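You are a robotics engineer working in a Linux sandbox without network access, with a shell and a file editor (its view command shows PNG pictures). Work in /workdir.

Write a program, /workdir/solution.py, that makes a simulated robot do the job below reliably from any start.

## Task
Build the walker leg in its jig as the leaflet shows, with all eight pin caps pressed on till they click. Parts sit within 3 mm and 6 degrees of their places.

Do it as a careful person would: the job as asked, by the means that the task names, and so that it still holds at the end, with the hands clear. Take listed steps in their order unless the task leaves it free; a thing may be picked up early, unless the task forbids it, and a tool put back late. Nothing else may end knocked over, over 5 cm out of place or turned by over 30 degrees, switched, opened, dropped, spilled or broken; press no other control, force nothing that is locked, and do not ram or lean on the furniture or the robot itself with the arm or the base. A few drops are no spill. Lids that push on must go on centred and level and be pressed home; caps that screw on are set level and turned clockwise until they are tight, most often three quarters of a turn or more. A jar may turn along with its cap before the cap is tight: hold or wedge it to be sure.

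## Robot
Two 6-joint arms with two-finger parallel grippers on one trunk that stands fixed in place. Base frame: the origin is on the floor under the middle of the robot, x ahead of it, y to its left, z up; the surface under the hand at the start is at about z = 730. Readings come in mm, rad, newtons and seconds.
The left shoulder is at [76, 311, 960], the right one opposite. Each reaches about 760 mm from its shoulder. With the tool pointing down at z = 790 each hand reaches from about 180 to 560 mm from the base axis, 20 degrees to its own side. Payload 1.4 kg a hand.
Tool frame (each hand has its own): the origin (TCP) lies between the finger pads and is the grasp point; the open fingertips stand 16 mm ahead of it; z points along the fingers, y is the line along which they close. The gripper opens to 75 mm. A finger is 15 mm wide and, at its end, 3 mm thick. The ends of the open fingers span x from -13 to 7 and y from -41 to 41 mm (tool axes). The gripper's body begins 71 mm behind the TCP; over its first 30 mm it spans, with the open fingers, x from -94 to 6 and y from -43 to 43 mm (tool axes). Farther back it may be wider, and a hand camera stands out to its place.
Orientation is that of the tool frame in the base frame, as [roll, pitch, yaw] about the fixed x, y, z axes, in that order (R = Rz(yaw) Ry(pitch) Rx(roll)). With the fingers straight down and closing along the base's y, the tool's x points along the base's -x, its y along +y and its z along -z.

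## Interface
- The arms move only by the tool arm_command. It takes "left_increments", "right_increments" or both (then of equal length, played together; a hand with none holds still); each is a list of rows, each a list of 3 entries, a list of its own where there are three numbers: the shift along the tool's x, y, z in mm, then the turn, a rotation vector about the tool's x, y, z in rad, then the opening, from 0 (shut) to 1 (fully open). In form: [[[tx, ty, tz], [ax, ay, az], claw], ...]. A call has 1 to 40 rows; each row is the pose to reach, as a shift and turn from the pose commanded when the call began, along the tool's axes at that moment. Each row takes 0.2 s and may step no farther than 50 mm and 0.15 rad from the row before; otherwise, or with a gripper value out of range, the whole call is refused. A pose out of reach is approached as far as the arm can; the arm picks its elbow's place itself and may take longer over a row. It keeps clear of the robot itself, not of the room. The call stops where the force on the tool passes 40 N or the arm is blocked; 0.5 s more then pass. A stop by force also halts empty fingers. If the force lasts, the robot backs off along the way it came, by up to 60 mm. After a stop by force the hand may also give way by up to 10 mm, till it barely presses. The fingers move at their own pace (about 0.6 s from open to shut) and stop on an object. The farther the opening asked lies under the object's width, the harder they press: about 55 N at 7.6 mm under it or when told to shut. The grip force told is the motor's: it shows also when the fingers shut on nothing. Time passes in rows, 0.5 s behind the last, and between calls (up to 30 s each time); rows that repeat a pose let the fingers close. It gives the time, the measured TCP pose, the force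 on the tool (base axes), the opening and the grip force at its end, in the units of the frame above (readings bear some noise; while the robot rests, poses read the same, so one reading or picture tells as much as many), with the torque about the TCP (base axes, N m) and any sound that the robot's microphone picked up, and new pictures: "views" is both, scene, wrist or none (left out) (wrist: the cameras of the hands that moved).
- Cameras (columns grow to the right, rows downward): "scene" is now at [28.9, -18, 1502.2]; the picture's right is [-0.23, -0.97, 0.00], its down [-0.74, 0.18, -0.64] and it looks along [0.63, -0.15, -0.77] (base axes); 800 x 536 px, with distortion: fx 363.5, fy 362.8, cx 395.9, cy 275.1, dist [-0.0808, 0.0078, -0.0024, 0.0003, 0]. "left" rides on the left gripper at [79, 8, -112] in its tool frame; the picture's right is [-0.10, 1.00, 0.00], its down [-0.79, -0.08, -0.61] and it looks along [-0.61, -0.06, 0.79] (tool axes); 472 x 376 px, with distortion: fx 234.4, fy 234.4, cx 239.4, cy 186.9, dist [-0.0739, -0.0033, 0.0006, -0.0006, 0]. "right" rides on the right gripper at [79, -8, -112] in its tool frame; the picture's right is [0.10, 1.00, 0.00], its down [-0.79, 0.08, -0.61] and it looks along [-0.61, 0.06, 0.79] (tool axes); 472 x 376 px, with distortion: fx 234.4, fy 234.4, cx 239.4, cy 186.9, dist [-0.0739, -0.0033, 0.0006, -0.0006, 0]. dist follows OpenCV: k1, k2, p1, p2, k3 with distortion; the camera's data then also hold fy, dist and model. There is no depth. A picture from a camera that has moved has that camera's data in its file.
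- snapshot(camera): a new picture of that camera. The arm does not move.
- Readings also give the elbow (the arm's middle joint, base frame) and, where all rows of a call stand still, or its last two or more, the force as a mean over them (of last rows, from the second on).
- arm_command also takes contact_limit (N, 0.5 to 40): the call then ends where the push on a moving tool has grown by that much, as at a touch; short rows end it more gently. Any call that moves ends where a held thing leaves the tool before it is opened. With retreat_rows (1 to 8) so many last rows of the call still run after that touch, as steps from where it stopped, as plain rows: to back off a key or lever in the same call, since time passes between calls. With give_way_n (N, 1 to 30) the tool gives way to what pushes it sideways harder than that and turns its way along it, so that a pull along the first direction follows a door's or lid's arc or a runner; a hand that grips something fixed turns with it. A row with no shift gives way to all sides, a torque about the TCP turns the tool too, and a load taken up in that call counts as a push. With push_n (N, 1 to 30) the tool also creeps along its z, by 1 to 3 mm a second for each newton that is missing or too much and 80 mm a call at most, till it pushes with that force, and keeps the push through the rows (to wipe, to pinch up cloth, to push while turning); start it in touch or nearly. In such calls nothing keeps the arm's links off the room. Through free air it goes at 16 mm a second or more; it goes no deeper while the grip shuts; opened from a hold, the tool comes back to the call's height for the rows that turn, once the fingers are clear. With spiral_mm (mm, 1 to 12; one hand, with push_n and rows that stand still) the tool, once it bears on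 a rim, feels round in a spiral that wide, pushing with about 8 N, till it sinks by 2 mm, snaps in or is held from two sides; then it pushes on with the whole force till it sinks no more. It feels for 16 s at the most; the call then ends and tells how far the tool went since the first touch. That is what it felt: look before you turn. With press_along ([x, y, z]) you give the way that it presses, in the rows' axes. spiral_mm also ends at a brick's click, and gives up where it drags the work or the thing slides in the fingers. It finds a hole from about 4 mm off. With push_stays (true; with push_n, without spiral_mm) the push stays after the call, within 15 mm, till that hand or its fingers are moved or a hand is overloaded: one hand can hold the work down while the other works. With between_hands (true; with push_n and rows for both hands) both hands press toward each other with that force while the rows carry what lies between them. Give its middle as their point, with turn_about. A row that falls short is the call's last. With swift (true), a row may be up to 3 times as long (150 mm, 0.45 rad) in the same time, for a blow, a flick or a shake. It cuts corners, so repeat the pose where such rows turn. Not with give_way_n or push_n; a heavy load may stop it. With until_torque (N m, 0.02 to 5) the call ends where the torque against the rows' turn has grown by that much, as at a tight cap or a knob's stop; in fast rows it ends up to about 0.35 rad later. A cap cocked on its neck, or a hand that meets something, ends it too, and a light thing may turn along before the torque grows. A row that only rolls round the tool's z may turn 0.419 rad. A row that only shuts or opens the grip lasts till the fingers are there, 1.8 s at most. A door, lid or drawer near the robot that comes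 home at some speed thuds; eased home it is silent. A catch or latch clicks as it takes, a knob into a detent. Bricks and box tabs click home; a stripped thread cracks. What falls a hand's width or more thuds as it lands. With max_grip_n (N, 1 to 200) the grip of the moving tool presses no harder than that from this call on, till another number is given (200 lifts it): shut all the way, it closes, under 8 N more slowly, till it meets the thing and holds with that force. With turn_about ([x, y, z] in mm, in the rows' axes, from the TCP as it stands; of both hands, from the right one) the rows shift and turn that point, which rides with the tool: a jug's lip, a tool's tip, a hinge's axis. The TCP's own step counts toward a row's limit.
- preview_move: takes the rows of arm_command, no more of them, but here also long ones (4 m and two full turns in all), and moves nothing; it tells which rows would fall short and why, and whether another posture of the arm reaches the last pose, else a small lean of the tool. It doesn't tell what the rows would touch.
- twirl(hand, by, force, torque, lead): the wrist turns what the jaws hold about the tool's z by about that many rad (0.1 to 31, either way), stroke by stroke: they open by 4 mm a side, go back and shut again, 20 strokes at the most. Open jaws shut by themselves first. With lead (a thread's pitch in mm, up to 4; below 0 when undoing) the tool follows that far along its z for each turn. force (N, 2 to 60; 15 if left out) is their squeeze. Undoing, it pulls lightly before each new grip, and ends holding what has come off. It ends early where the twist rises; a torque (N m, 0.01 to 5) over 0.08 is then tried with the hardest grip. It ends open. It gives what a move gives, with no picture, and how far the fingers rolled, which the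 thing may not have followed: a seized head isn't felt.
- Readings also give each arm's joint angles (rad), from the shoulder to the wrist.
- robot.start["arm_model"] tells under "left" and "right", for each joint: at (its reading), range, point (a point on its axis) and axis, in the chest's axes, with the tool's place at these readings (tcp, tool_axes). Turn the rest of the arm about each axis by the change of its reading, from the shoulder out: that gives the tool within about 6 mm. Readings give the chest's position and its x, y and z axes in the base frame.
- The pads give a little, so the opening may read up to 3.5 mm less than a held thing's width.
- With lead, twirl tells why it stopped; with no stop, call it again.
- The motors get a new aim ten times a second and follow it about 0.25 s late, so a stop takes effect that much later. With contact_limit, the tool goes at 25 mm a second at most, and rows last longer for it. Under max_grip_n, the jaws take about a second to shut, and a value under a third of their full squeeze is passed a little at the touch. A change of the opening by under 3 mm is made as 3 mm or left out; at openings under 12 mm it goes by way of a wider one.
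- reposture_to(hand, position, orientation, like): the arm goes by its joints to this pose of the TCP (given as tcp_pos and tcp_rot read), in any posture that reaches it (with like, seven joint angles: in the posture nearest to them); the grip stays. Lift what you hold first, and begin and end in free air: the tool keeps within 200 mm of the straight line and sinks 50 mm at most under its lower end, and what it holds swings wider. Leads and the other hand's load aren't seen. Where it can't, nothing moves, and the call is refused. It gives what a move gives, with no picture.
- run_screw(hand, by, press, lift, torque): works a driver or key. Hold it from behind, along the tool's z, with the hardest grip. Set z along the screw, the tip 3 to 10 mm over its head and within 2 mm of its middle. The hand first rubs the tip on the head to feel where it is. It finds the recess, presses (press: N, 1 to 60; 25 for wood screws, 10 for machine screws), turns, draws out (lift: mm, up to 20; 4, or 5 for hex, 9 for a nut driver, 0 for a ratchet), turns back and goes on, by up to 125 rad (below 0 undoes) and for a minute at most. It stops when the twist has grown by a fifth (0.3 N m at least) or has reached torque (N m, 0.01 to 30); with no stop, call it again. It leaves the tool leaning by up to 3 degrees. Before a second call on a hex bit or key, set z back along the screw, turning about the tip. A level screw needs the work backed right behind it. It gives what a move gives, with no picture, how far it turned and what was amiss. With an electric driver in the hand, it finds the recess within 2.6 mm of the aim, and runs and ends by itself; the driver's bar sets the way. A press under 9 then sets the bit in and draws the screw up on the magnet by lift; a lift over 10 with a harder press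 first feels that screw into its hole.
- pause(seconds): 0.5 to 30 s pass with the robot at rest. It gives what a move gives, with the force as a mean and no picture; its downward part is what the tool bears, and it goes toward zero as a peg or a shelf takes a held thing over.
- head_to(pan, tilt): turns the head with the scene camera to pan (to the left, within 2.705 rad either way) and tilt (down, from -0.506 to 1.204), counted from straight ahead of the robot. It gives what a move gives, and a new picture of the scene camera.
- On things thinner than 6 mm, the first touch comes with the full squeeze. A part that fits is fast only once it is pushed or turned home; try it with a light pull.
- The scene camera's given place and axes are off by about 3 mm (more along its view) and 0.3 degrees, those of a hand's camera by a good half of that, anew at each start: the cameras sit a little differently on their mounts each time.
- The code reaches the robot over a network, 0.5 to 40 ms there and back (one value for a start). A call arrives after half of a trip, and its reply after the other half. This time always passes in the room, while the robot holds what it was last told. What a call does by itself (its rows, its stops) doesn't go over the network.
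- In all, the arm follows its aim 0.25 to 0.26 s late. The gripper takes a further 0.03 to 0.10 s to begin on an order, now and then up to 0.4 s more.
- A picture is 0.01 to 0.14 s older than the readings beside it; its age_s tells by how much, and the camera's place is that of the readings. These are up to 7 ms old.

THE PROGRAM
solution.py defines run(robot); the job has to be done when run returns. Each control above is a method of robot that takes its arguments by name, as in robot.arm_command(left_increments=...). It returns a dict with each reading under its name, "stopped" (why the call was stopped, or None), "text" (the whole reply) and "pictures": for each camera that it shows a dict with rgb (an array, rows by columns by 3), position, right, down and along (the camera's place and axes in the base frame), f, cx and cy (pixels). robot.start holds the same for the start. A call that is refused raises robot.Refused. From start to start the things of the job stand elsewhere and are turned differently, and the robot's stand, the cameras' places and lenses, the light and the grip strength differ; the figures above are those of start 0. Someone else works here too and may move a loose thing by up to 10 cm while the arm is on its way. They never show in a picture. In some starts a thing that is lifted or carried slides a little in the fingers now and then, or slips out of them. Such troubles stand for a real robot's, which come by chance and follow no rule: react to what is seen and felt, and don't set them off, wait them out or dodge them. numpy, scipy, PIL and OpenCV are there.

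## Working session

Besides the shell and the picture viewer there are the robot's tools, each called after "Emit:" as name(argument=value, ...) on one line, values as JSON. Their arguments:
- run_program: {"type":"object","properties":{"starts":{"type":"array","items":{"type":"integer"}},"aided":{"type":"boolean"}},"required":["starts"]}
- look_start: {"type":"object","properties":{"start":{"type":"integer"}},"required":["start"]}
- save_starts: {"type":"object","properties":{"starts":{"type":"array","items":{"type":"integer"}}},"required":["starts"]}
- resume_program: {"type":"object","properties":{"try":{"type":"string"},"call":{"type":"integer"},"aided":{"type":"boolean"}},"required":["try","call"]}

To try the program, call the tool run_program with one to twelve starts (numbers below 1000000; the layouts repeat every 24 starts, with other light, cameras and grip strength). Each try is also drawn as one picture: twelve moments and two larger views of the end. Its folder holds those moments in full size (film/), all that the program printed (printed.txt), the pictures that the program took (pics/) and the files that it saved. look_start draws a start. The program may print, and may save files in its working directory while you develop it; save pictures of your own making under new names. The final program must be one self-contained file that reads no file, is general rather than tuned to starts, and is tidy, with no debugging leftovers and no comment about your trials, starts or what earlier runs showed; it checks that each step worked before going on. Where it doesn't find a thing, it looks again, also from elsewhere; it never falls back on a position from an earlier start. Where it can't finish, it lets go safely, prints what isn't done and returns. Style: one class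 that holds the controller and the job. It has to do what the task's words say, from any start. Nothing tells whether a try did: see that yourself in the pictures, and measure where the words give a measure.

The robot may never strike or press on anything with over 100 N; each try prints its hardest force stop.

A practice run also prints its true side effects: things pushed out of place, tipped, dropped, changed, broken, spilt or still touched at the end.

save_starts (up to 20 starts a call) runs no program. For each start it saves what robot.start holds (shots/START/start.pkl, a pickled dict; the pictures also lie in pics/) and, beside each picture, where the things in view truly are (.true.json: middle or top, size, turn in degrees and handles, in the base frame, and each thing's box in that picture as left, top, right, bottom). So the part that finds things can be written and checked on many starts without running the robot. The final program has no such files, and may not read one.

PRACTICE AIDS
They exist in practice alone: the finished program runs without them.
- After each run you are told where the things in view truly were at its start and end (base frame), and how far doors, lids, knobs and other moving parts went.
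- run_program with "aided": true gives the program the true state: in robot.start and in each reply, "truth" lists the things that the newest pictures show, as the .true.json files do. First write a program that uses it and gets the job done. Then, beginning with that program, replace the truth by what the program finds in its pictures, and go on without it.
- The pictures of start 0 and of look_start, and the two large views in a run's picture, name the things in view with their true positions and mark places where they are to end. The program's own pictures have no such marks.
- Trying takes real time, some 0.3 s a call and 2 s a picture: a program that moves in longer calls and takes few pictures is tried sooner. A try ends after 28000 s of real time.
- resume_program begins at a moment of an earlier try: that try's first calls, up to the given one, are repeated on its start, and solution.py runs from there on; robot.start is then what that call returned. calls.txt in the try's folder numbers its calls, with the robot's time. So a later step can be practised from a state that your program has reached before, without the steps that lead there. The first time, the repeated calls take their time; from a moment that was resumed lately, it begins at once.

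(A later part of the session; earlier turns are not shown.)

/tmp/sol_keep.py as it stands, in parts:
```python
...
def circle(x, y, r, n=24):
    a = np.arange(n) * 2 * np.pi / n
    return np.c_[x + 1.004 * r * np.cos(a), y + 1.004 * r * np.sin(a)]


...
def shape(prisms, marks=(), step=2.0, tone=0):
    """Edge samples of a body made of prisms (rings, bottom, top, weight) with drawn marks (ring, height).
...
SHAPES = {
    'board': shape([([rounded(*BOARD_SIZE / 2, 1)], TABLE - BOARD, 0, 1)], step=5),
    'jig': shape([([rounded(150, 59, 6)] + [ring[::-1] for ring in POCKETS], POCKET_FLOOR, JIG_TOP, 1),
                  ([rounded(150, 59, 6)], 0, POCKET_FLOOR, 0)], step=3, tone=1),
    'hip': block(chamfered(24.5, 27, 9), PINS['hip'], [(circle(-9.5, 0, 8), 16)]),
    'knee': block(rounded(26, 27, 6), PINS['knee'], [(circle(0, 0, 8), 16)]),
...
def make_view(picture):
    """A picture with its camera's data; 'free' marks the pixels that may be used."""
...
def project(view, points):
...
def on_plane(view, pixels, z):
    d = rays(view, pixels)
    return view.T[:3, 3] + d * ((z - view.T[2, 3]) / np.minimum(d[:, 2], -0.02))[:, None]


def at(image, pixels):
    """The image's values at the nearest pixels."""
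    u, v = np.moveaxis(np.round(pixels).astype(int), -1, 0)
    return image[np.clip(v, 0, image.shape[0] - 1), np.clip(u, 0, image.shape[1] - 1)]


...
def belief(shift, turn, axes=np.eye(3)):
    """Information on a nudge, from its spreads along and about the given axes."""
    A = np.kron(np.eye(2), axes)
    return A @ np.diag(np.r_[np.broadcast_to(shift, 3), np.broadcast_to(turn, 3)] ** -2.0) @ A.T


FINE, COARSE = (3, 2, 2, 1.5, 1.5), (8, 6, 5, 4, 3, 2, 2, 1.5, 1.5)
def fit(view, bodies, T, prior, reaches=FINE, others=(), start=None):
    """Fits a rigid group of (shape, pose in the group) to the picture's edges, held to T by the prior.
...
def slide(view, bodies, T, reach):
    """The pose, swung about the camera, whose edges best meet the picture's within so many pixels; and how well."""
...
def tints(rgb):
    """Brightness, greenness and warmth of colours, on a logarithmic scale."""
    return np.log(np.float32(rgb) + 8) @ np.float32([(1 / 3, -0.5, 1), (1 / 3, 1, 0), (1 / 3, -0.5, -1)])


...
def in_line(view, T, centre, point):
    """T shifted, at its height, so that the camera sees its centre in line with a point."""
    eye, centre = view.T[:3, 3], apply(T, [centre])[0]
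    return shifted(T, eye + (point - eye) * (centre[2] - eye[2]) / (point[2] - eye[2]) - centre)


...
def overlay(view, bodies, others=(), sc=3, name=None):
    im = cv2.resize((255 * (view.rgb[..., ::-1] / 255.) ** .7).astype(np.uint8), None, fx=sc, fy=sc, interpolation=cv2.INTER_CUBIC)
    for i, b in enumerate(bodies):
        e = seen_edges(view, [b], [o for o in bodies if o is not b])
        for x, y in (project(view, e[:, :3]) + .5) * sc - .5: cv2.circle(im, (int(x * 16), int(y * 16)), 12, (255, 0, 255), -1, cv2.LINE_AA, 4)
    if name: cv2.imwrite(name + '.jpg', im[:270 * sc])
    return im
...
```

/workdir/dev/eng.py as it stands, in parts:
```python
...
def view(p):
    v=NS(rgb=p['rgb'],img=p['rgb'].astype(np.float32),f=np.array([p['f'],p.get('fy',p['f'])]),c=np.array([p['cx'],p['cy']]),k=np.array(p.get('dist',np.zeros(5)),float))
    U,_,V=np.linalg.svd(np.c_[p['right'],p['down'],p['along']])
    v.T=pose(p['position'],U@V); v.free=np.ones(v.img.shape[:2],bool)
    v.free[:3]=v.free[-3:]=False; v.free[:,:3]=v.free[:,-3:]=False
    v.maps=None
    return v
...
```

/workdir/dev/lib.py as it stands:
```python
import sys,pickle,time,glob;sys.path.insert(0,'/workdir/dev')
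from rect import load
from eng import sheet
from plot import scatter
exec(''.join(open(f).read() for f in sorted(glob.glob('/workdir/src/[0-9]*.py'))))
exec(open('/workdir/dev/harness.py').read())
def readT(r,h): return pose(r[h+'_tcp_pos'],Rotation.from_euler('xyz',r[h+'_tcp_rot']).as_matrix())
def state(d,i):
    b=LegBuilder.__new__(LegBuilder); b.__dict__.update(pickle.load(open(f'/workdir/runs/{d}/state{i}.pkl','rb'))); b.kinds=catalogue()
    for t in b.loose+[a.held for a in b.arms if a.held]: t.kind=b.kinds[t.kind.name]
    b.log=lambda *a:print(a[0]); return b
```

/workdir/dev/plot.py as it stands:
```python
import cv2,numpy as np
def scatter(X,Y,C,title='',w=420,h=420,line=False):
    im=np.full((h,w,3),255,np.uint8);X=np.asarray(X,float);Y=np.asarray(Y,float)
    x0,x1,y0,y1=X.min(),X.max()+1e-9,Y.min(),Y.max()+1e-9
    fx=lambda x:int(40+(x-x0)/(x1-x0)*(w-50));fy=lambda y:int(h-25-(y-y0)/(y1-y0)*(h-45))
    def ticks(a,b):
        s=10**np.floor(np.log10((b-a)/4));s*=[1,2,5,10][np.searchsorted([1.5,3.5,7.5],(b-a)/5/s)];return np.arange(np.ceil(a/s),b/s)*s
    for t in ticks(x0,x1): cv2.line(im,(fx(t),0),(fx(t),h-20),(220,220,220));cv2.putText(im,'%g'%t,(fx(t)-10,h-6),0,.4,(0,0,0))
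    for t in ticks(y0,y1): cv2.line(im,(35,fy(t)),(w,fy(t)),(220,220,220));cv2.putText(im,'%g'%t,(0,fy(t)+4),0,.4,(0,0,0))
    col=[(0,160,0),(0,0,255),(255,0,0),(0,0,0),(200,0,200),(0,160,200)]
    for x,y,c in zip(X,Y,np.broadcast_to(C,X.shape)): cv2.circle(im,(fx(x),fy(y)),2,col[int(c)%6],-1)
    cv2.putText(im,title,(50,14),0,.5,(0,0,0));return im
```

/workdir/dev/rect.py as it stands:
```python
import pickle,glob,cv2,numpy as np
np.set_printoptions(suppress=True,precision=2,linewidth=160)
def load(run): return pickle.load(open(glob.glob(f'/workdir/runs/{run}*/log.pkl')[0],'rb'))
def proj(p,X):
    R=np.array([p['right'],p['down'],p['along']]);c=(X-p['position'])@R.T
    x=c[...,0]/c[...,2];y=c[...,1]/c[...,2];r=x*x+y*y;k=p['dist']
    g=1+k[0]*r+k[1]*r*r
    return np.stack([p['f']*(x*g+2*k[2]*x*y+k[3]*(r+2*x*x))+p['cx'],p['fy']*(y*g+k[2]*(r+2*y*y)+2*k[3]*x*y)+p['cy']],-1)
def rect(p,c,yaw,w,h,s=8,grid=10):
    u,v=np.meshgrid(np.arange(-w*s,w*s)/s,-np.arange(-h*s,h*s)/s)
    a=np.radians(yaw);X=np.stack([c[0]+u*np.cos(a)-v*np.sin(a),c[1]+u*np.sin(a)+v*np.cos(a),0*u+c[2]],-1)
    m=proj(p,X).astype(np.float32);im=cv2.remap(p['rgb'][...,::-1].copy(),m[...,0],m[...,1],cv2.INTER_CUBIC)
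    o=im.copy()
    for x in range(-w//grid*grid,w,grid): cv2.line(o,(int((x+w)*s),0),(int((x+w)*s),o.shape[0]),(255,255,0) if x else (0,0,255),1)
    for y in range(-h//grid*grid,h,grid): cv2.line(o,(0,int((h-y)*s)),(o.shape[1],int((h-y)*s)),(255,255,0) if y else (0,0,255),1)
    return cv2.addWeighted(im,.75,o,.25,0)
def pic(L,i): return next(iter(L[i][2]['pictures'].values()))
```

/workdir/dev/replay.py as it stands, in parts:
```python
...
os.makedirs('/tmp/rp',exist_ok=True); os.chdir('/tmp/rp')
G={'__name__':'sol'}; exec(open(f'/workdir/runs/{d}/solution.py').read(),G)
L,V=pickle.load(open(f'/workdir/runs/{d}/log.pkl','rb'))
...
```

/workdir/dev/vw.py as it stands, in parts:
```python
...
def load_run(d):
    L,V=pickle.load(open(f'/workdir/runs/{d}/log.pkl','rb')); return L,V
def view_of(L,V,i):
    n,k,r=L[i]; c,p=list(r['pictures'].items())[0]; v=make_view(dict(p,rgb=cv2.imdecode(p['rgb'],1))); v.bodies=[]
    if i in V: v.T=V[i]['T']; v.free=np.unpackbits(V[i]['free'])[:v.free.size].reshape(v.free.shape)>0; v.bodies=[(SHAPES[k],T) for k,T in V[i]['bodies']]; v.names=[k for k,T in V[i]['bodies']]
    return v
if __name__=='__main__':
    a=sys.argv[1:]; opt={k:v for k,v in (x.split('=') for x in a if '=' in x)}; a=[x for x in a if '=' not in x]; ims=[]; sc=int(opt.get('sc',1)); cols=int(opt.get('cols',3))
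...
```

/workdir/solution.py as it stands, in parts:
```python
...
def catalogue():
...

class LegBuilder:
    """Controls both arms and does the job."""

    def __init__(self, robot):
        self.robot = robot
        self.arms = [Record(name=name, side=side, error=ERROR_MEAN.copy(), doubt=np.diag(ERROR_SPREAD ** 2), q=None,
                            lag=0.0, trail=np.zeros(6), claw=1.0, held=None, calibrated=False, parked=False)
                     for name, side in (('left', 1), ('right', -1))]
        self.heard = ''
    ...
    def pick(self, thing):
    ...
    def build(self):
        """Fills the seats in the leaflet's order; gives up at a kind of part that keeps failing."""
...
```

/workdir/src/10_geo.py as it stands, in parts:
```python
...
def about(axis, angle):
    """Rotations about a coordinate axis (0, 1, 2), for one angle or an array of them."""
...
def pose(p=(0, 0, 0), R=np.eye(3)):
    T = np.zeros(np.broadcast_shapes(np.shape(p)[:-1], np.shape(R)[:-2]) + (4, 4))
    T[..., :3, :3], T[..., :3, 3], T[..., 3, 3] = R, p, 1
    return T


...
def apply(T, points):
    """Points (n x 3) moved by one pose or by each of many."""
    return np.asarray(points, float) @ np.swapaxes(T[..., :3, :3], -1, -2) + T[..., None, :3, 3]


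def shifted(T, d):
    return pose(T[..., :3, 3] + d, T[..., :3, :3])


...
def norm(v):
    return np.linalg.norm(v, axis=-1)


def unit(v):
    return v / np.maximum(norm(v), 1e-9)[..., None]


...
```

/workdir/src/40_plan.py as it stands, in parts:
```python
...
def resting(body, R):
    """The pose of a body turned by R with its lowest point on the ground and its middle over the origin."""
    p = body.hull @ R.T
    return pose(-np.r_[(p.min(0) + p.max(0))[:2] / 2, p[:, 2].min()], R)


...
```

```bash
cd /workdir && grep -n "PICK cap" runs/020_start46/dbg.txt | cut -c1-100 | tail -4; n=$(grep -n "PICK cap" runs/020_start46/dbg.txt | grep "5[78][0-9]\." | head -1 | cut -d: -f1); sed -n "$((n-3)),$((n+9))p" runs/020_start46/dbg.txt | cut -c1-150; python3 - <<'EOF'
exec(open('/workdir/dev/lib.py').read())
L=pickle.load(open('/workdir/runs/006_start22/log.pkl','rb')); ims=[]
for i in range(66,73):
    p=L[i][2]['pictures']['right']; v=make_view(p); u=project(v,np.array([576,-206,737.])); 
    g=cv2.GaussianBlur(v.rgb.mean(2).astype(np.float32),(0,0),4); m=np.full(g.shape,999.); x,y=u.astype(int); s=np.s_[max(y-45,0):y+45,max(x-45,0):x+45]; m[s]=g[s]; y,x=np.unravel_index(m.argmin(),m.shape)
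    c=np.pad(v.rgb,((30,30),(30,30),(0,0)))[y:y+60,x:x+60]; ims.append(cv2.resize((255*np.clip(c[...,::-1]/110.,0,1)**.7).astype(np.uint8),None,fx=3,fy=3,interpolation=cv2.INTER_CUBIC)); print(i,norm(v.T[:3,3]-[576,-206,737]).round(),end='; ')
cv2.imwrite('/tmp/m.png',np.hstack(ims))
EOF
```

```text
175:331 PICK cap [ 491. -265.] right cost 0.0 lean 0 w 14 seat 
188:356 PICK cap [ 483. -221.] right cost 0.0 lean 0 w 14 seat 
203:379 PICK cap [ 530. -358.] right cost 0.0 lean 0 w 14 seat 
217:402 PICK cap [ 582. -204.] right cost 1.6 lean 23 w 14 seat 
397   press 22 heard snap [-0.1 0.2 -1.0|0.13 -0.22 0.12]
400 DONE cap 
402 stock cap [ 583. -202.] jig 0.00 n0: cap[ 582. -205.]0.58/0 cap[ 582. -204.]0.59/0 cap[ 582. -204.]0.59/0 
402 PICK cap [ 582. -204.] right cost 1.6 lean 23 w 14 seat 
406   refind 0.49 [-0.1 1.3 -0.1|0.07 -0.01 -0.21]
408   refind 0.45 [-0.6 -0.4 -0.2|0.03 -0.01 0.02]
409   at 18 [0.3 0.7 -0.3|-0.20 0.15 0.08]
412   grip 0.57 w 15.2 [-0.7 -0.2 -0.3|-0.03 -0.06 -0.03]
412 SEAT [11. 32.] cost 0.6 lean 23 
416   slid? 0.36 -> 0.36 [0.1 0.1 0.0|-0.00 -0.06 -0.00]
416   hover 13 jig 0.65 n1650 chi4 grip 0.36 [-0.0 -0.3 13.9|-1.13 -0.17 0.32]
418   slid? 0.42 -> 0.42 [0.0 0.0 -0.1|0.00 0.01 0.00]
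418   hover 5 jig 0.66 n1624 chi2 grip 0.42 [-0.7 0.3 4.4|-0.53 0.21 -0.03]
66 158.0; 67 157.0; 68 157.0; 69 157.0; 70 157.0; 71 157.0; 72 156.0; 
```

View /tmp/m.png

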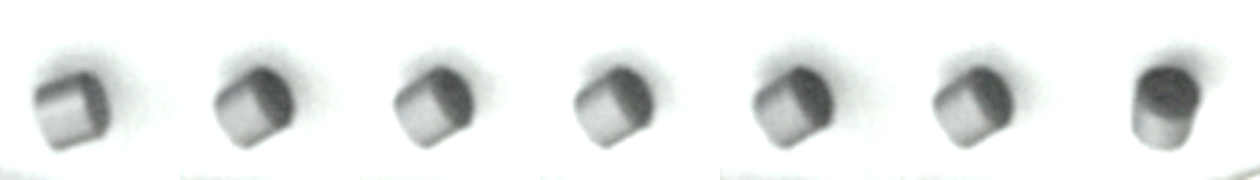

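```bash
cd /workdir && grep -n "PICK cap" runs/020_start35/dbg.txt | head -3; cat > /tmp/c.py <<'EOF'
exec(open('/workdir/dev/vw.py').read().split("if __name__")[0])
import re
K=catalogue()['cap']
def views(d,idx):
    # the camera's pose is not logged for approach views: replay
    pass
EOF
cat > dev/grab.py <<'EOF'
# python3 dev/grab.py run_dir ... : replays runs and saves every (view, thing pose) that pick() handed to refind for caps -> /tmp/caps_<dir>.pkl
import sys,pickle,os,cv2,copy
os.makedirs('/tmp/rp',exist_ok=True); os.chdir('/tmp/rp')
for d in sys.argv[1:]:
    G={'__name__':'sol'}; exec(open(f'/workdir/runs/{d}/solution.py').read(),G)
    L,V=pickle.load(open(f'/workdir/runs/{d}/log.pkl','rb')); out=[]
    dec=lambda r: dict(r,pictures={c:dict(p,rgb=cv2.imdecode(p['rgb'],1)) for c,p in r['pictures'].items()}) if r.get('pictures') else r
    class R:
        Refused=type('Refused',(Exception,),{})
        def __init__(s): s.start=dec(L[0][2]); s.log=[0]; s.views={}
        def __getattr__(s,name):
            def f(**k):
                i=len(s.log); assert L[i][0]==name,(i,name,L[i][0]); s.log.append(0); return dec(L[i][2])
            return f
    r=R(); old=G['refind']
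    def refind(view,thing,spread,others,least=0.0):
        f=old(view,thing,spread,others,least)
        if thing.name=='cap' and least: out.append((len(r.log)-1,dict(T=view.T,free=G['np'].packbits(view.free)),f.T,f.merit))
        return f
    G['refind']=refind; b=G['LegBuilder'](r)
    try: b.build()
    except Exception as e: print(d,repr(e))
    pickle.dump(out,open(f'/workdir/runs/{d}/caps.pkl','wb')); print(d,len(out),len(r.log))
EOF
export OMP_NUM_THREADS=1 OPENBLAS_NUM_THREADS=1; (python3 dev/grab.py 020_start46 020_start26 020_start27 & python3 dev/grab.py 020_start35 020_start44 020_start32; wait)
```

```text
207:418 PICK cap [ 528. -358.] right cost 0.0 lean 0 w 14 seat 
222:442 PICK cap [ 495. -253.] right cost 0.0 lean 0 w 14 seat 
233:464 PICK cap [ 557. -259.] right cost 0.0 lean 0 w 14 seat 
020_start46 16 671
020_start26 18 561
020_start27 16 449
020_start35 22 665
020_start44 16 704
020_start32 17 460
```

```bash
cd /workdir && export OMP_NUM_THREADS=1 OPENBLAS_NUM_THREADS=1; cat > dev/capo.py <<'EOF'
exec(open('/workdir/dev/vw.py').read().split("if __name__")[0])
def samples():
    for d in ('020_start46','020_start26','020_start27','020_start35','020_start44','020_start32'):
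        L,V=load_run(d)
        for i,meta,T,m in pickle.load(open(f'/workdir/runs/{d}/caps.pkl','rb')):
            v=view_of(L,{i:dict(meta,bodies=[])},i); yield d[-2:],i,v,T,m
def best(v,body,T0,rest,yaws,prior):
    c=apply(T0,[(0,0,6)])[0]; fs=[]
    for a in yaws:
        T=shifted(resting(body,about(2,a)@rest),(*c[:2],T0[2,3])); T=in_line(v,T,np.array([0,0,6.]),c)
        fs.append(fit(v,[(body,np.eye(4))],T,prior,(3,)+FINE))
    return max(fs,key=lambda f:f.score+f.all_round)
if __name__=='__main__':
    B=SHAPES['cap']; B2=shape([([circle(0,0,6.8)],0,12,1)],step=1.0); rows=[]; ims=[]
    for d,i,v,T,m in samples():
        u=best(v,B,T,np.eye(3),[0],belief((3,3,1),.012)); l=best(v,B,T,about(1,np.pi/2),np.arange(12)*np.pi/12,belief((3,3,1),(.012,.012,.15)))
        su,sl=(u.score+u.all_round)/2,(l.score+l.all_round)/2; rows.append((sl-su,d,i,su,sl,v,u,l))
    rows.sort(key=lambda r:-r[0]); print(' '.join('%s:%d %.2f/%.2f'%r[1:5] for r in rows[:14])); print(np.percentile([r[0] for r in rows],[0,10,50,90]))
    for r in rows[:8]:
        v=r[5]; x,y=project(v,apply(r[6].T,[(0,0,6)])[0]).astype(int); col=[]
        for f in (r[6],r[7]):
            im=overlay(Record(**{**v.__dict__,'rgb':np.uint8(255*np.clip(v.rgb/130.,0,1))}),[(B,f.T)],sc=3); col.append(np.pad(im,((90,90),(90,90),(0,0)))[3*y+15:3*y+165,3*x+15:3*x+165])
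        ims.append(np.vstack(col))
    cv2.imwrite('/tmp/m.png',np.hstack(ims))
EOF
python3 dev/capo.py
```

```text
46:406 0.48/0.61 46:408 0.44/0.55 35:594 0.34/0.44 35:565 0.36/0.41 35:596 0.32/0.35 44:687 0.53/0.55 32:259 0.05/0.06 35:626 0.27/0.27 44:685 0.52/0.51 35:492 0.76/0.74 44:630 0.70/0.68 35:563 0.39/0.36 44:559 0.61/0.57 35:490 0.75/0.71
[-0.36 -0.27 -0.2  -0.03]
```

View /tmp/m.png

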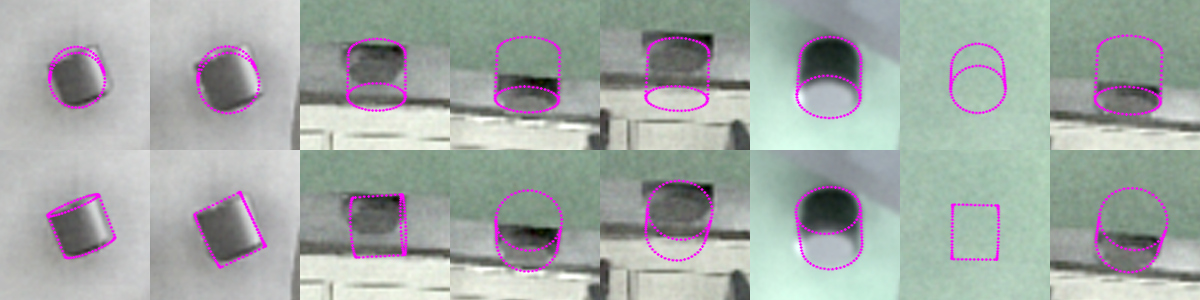

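```bash
cd /workdir && export OMP_NUM_THREADS=1 OPENBLAS_NUM_THREADS=1; cat > /tmp/c.py <<'EOF'
exec(open('/workdir/dev/capo.py').read().split("if __name__=='__main__':\n    B=")[0])
def brightness(view,points):
    px=np.float32(project(view,points))[None]
    return tints(cv2.remap(view.rgb,px,None,cv2.INTER_LINEAR)[0])[:,0], at(view.free,px[0])
def shading(view,T):
    ring=circle(0,0,1,24); 
    P=np.vstack([np.c_[7*ring,np.full(24,z)] for z in (2,4,6,8,9.5)]+[np.c_[r*ring,np.full(24,z)] for z in (0,12) for r in (4,5.2)])
    N=np.vstack([np.c_[ring,np.zeros(24)]]*5+[np.tile(s*Z,(48,1)) for s in (-1,1)])@T[:3,:3].T
    P=apply(T,P); facing=(N*unit(view.T[:3,3]-P)).sum(1); light,free=brightness(view,P); w=np.maximum(facing-.25,0)*free
    if w.sum()<3: return 0
    C=np.cov(light,np.maximum(N[:,2],0)**2,aweights=w); return C[0,1]/np.sqrt((C[0,0]+.002)*(C[1,1]+.01))
def hole(view,T):
    up=T[:3,2]@unit(view.T[:3,3]-T[:3,3]); z=12*(up>0); ring=circle(0,0,1,16)
    a,b=(np.median(brightness(view,apply(T,np.c_[r*ring,np.full(16,z)]))[0]) for r in (1.5,4.8)); return abs(up),b-a
B=SHAPES['cap']
def test(v,T):
    u=best(v,B,T,np.eye(3),[0],belief((3,3,1),.012)); ls=[best(v,B,T,about(1,np.pi/2),[a],belief((3,3,1),(.012,.012,.15))) for a in np.arange(12)*np.pi/12]
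    for f in [u]+ls: f.e=(f.score+f.all_round)/2; f.s=shading(v,f.T)
    l=max(ls,key=lambda f:f.e+.3*f.s); return u,l
rows=[]
for d,i,v,T,m in samples():
    u,l=test(v,T); rows.append((l.e+.3*l.s-u.e-.3*u.s,d,i,u.e,u.s,l.e,l.s,np.degrees(np.arctan2(l.T[1,2],l.T[0,2]))%180,*hole(v,u.T)))
rows.sort(reverse=True)
for r in rows[:12]: print('%.2f %s:%d up %.2f %.2f lying %.2f %.2f yaw %.0f hole %.2f %.2f'%r)
print('upright shading',np.percentile([r[4] for r in rows],[0,5,10,20,50,90]),'hole',np.sort([r[-1] for r in rows])[[0,1,2,50,-5,-4,-3,-2,-1]])
L=pickle.load(open('/workdir/runs/006_start22/log.pkl','rb')); L2,V2=load_run('020_start46')
for i,v in [(i,make_view(L[i][2]['pictures']['right'])) for i in range(66,73)]+[(402,view_of(L2,V2,402))]:
    x,y=project(v,np.array([578,-205,737.])).astype(int); g=cv2.GaussianBlur(v.rgb.mean(2).astype(np.float32),(0,0),5); m=np.full(g.shape,999.); s=np.s_[max(y-45,0):y+45,max(x-45,0):x+45]; m[s]=g[s]; y,x=np.unravel_index(m.argmin(),m.shape)
    T=pose(on_plane(v,[(x,y)],737)[0]-7*Z); T=slide(v,[(B,np.eye(4))],T,6)[0]; T[2,3]=730; u,l=test(v,T)
    print(i,'up %.2f %.2f lying %.2f %.2f yaw %.0f hole %.2f %.2f'%(u.e,u.s,l.e,l.s,np.degrees(np.arctan2(l.T[1,2],l.T[0,2]))%180,*hole(v,l.T)))
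EOF
python3 /tmp/c.py
```

```text
0.20 35:626 up 0.27 -0.71 lying 0.27 -0.05 yaw 0 hole 0.47 -0.00
0.13 35:617 up 0.27 -0.72 lying 0.21 -0.05 yaw 5 hole 0.48 -0.01
0.09 35:594 up 0.34 0.58 lying 0.44 0.57 yaw 102 hole 0.51 0.34
0.09 46:408 up 0.44 -0.00 lying 0.55 -0.06 yaw 71 hole 0.99 -0.07
0.08 35:565 up 0.36 0.04 lying 0.41 0.14 yaw 6 hole 0.46 0.04
0.05 35:615 up 0.44 -0.49 lying 0.37 -0.09 yaw 2 hole 0.59 -0.04
0.05 46:406 up 0.48 0.00 lying 0.54 -0.03 yaw 72 hole 0.99 -0.01
0.04 26:422 up 0.52 -0.00 lying 0.39 0.59 yaw 46 hole 0.97 -0.06
0.04 35:624 up 0.47 -0.62 lying 0.36 -0.13 yaw 180 hole 0.59 -0.05
0.03 32:259 up 0.05 0.23 lying 0.05 0.32 yaw 135 hole 0.87 0.01
0.03 44:535 up 0.56 0.00 lying 0.37 0.70 yaw 177 hole 0.97 0.00
0.02 26:457 up 0.56 -0.00 lying 0.48 0.33 yaw 142 hole 0.23 0.15
upright shading [-0.72 -0.46 -0.31 -0.04  0.4   0.89] hole [-0.07 -0.07 -0.06 -0.01  0.13  0.15  0.16  0.24  0.34]
66 up 0.22 0.27 lying 0.27 0.56 yaw 111 hole 0.25 0.44
67 up 0.29 0.45 lying 0.66 0.69 yaw 158 hole 0.55 0.22
68 up 0.27 0.43 lying 0.65 0.70 yaw 157 hole 0.54 0.22
69 up 0.29 0.14 lying 0.63 0.70 yaw 158 hole 0.55 0.22
70 up 0.22 0.23 lying 0.66 0.69 yaw 156 hole 0.53 0.16
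71 up 0.27 0.46 lying 0.66 0.69 yaw 158 hole 0.55 0.21
72 up 0.22 0.11 lying 0.74 0.86 yaw 155 hole 0.75 0.04
402 up 0.58 0.63 lying 0.62 0.69 yaw 158 hole 0.51 0.13
```

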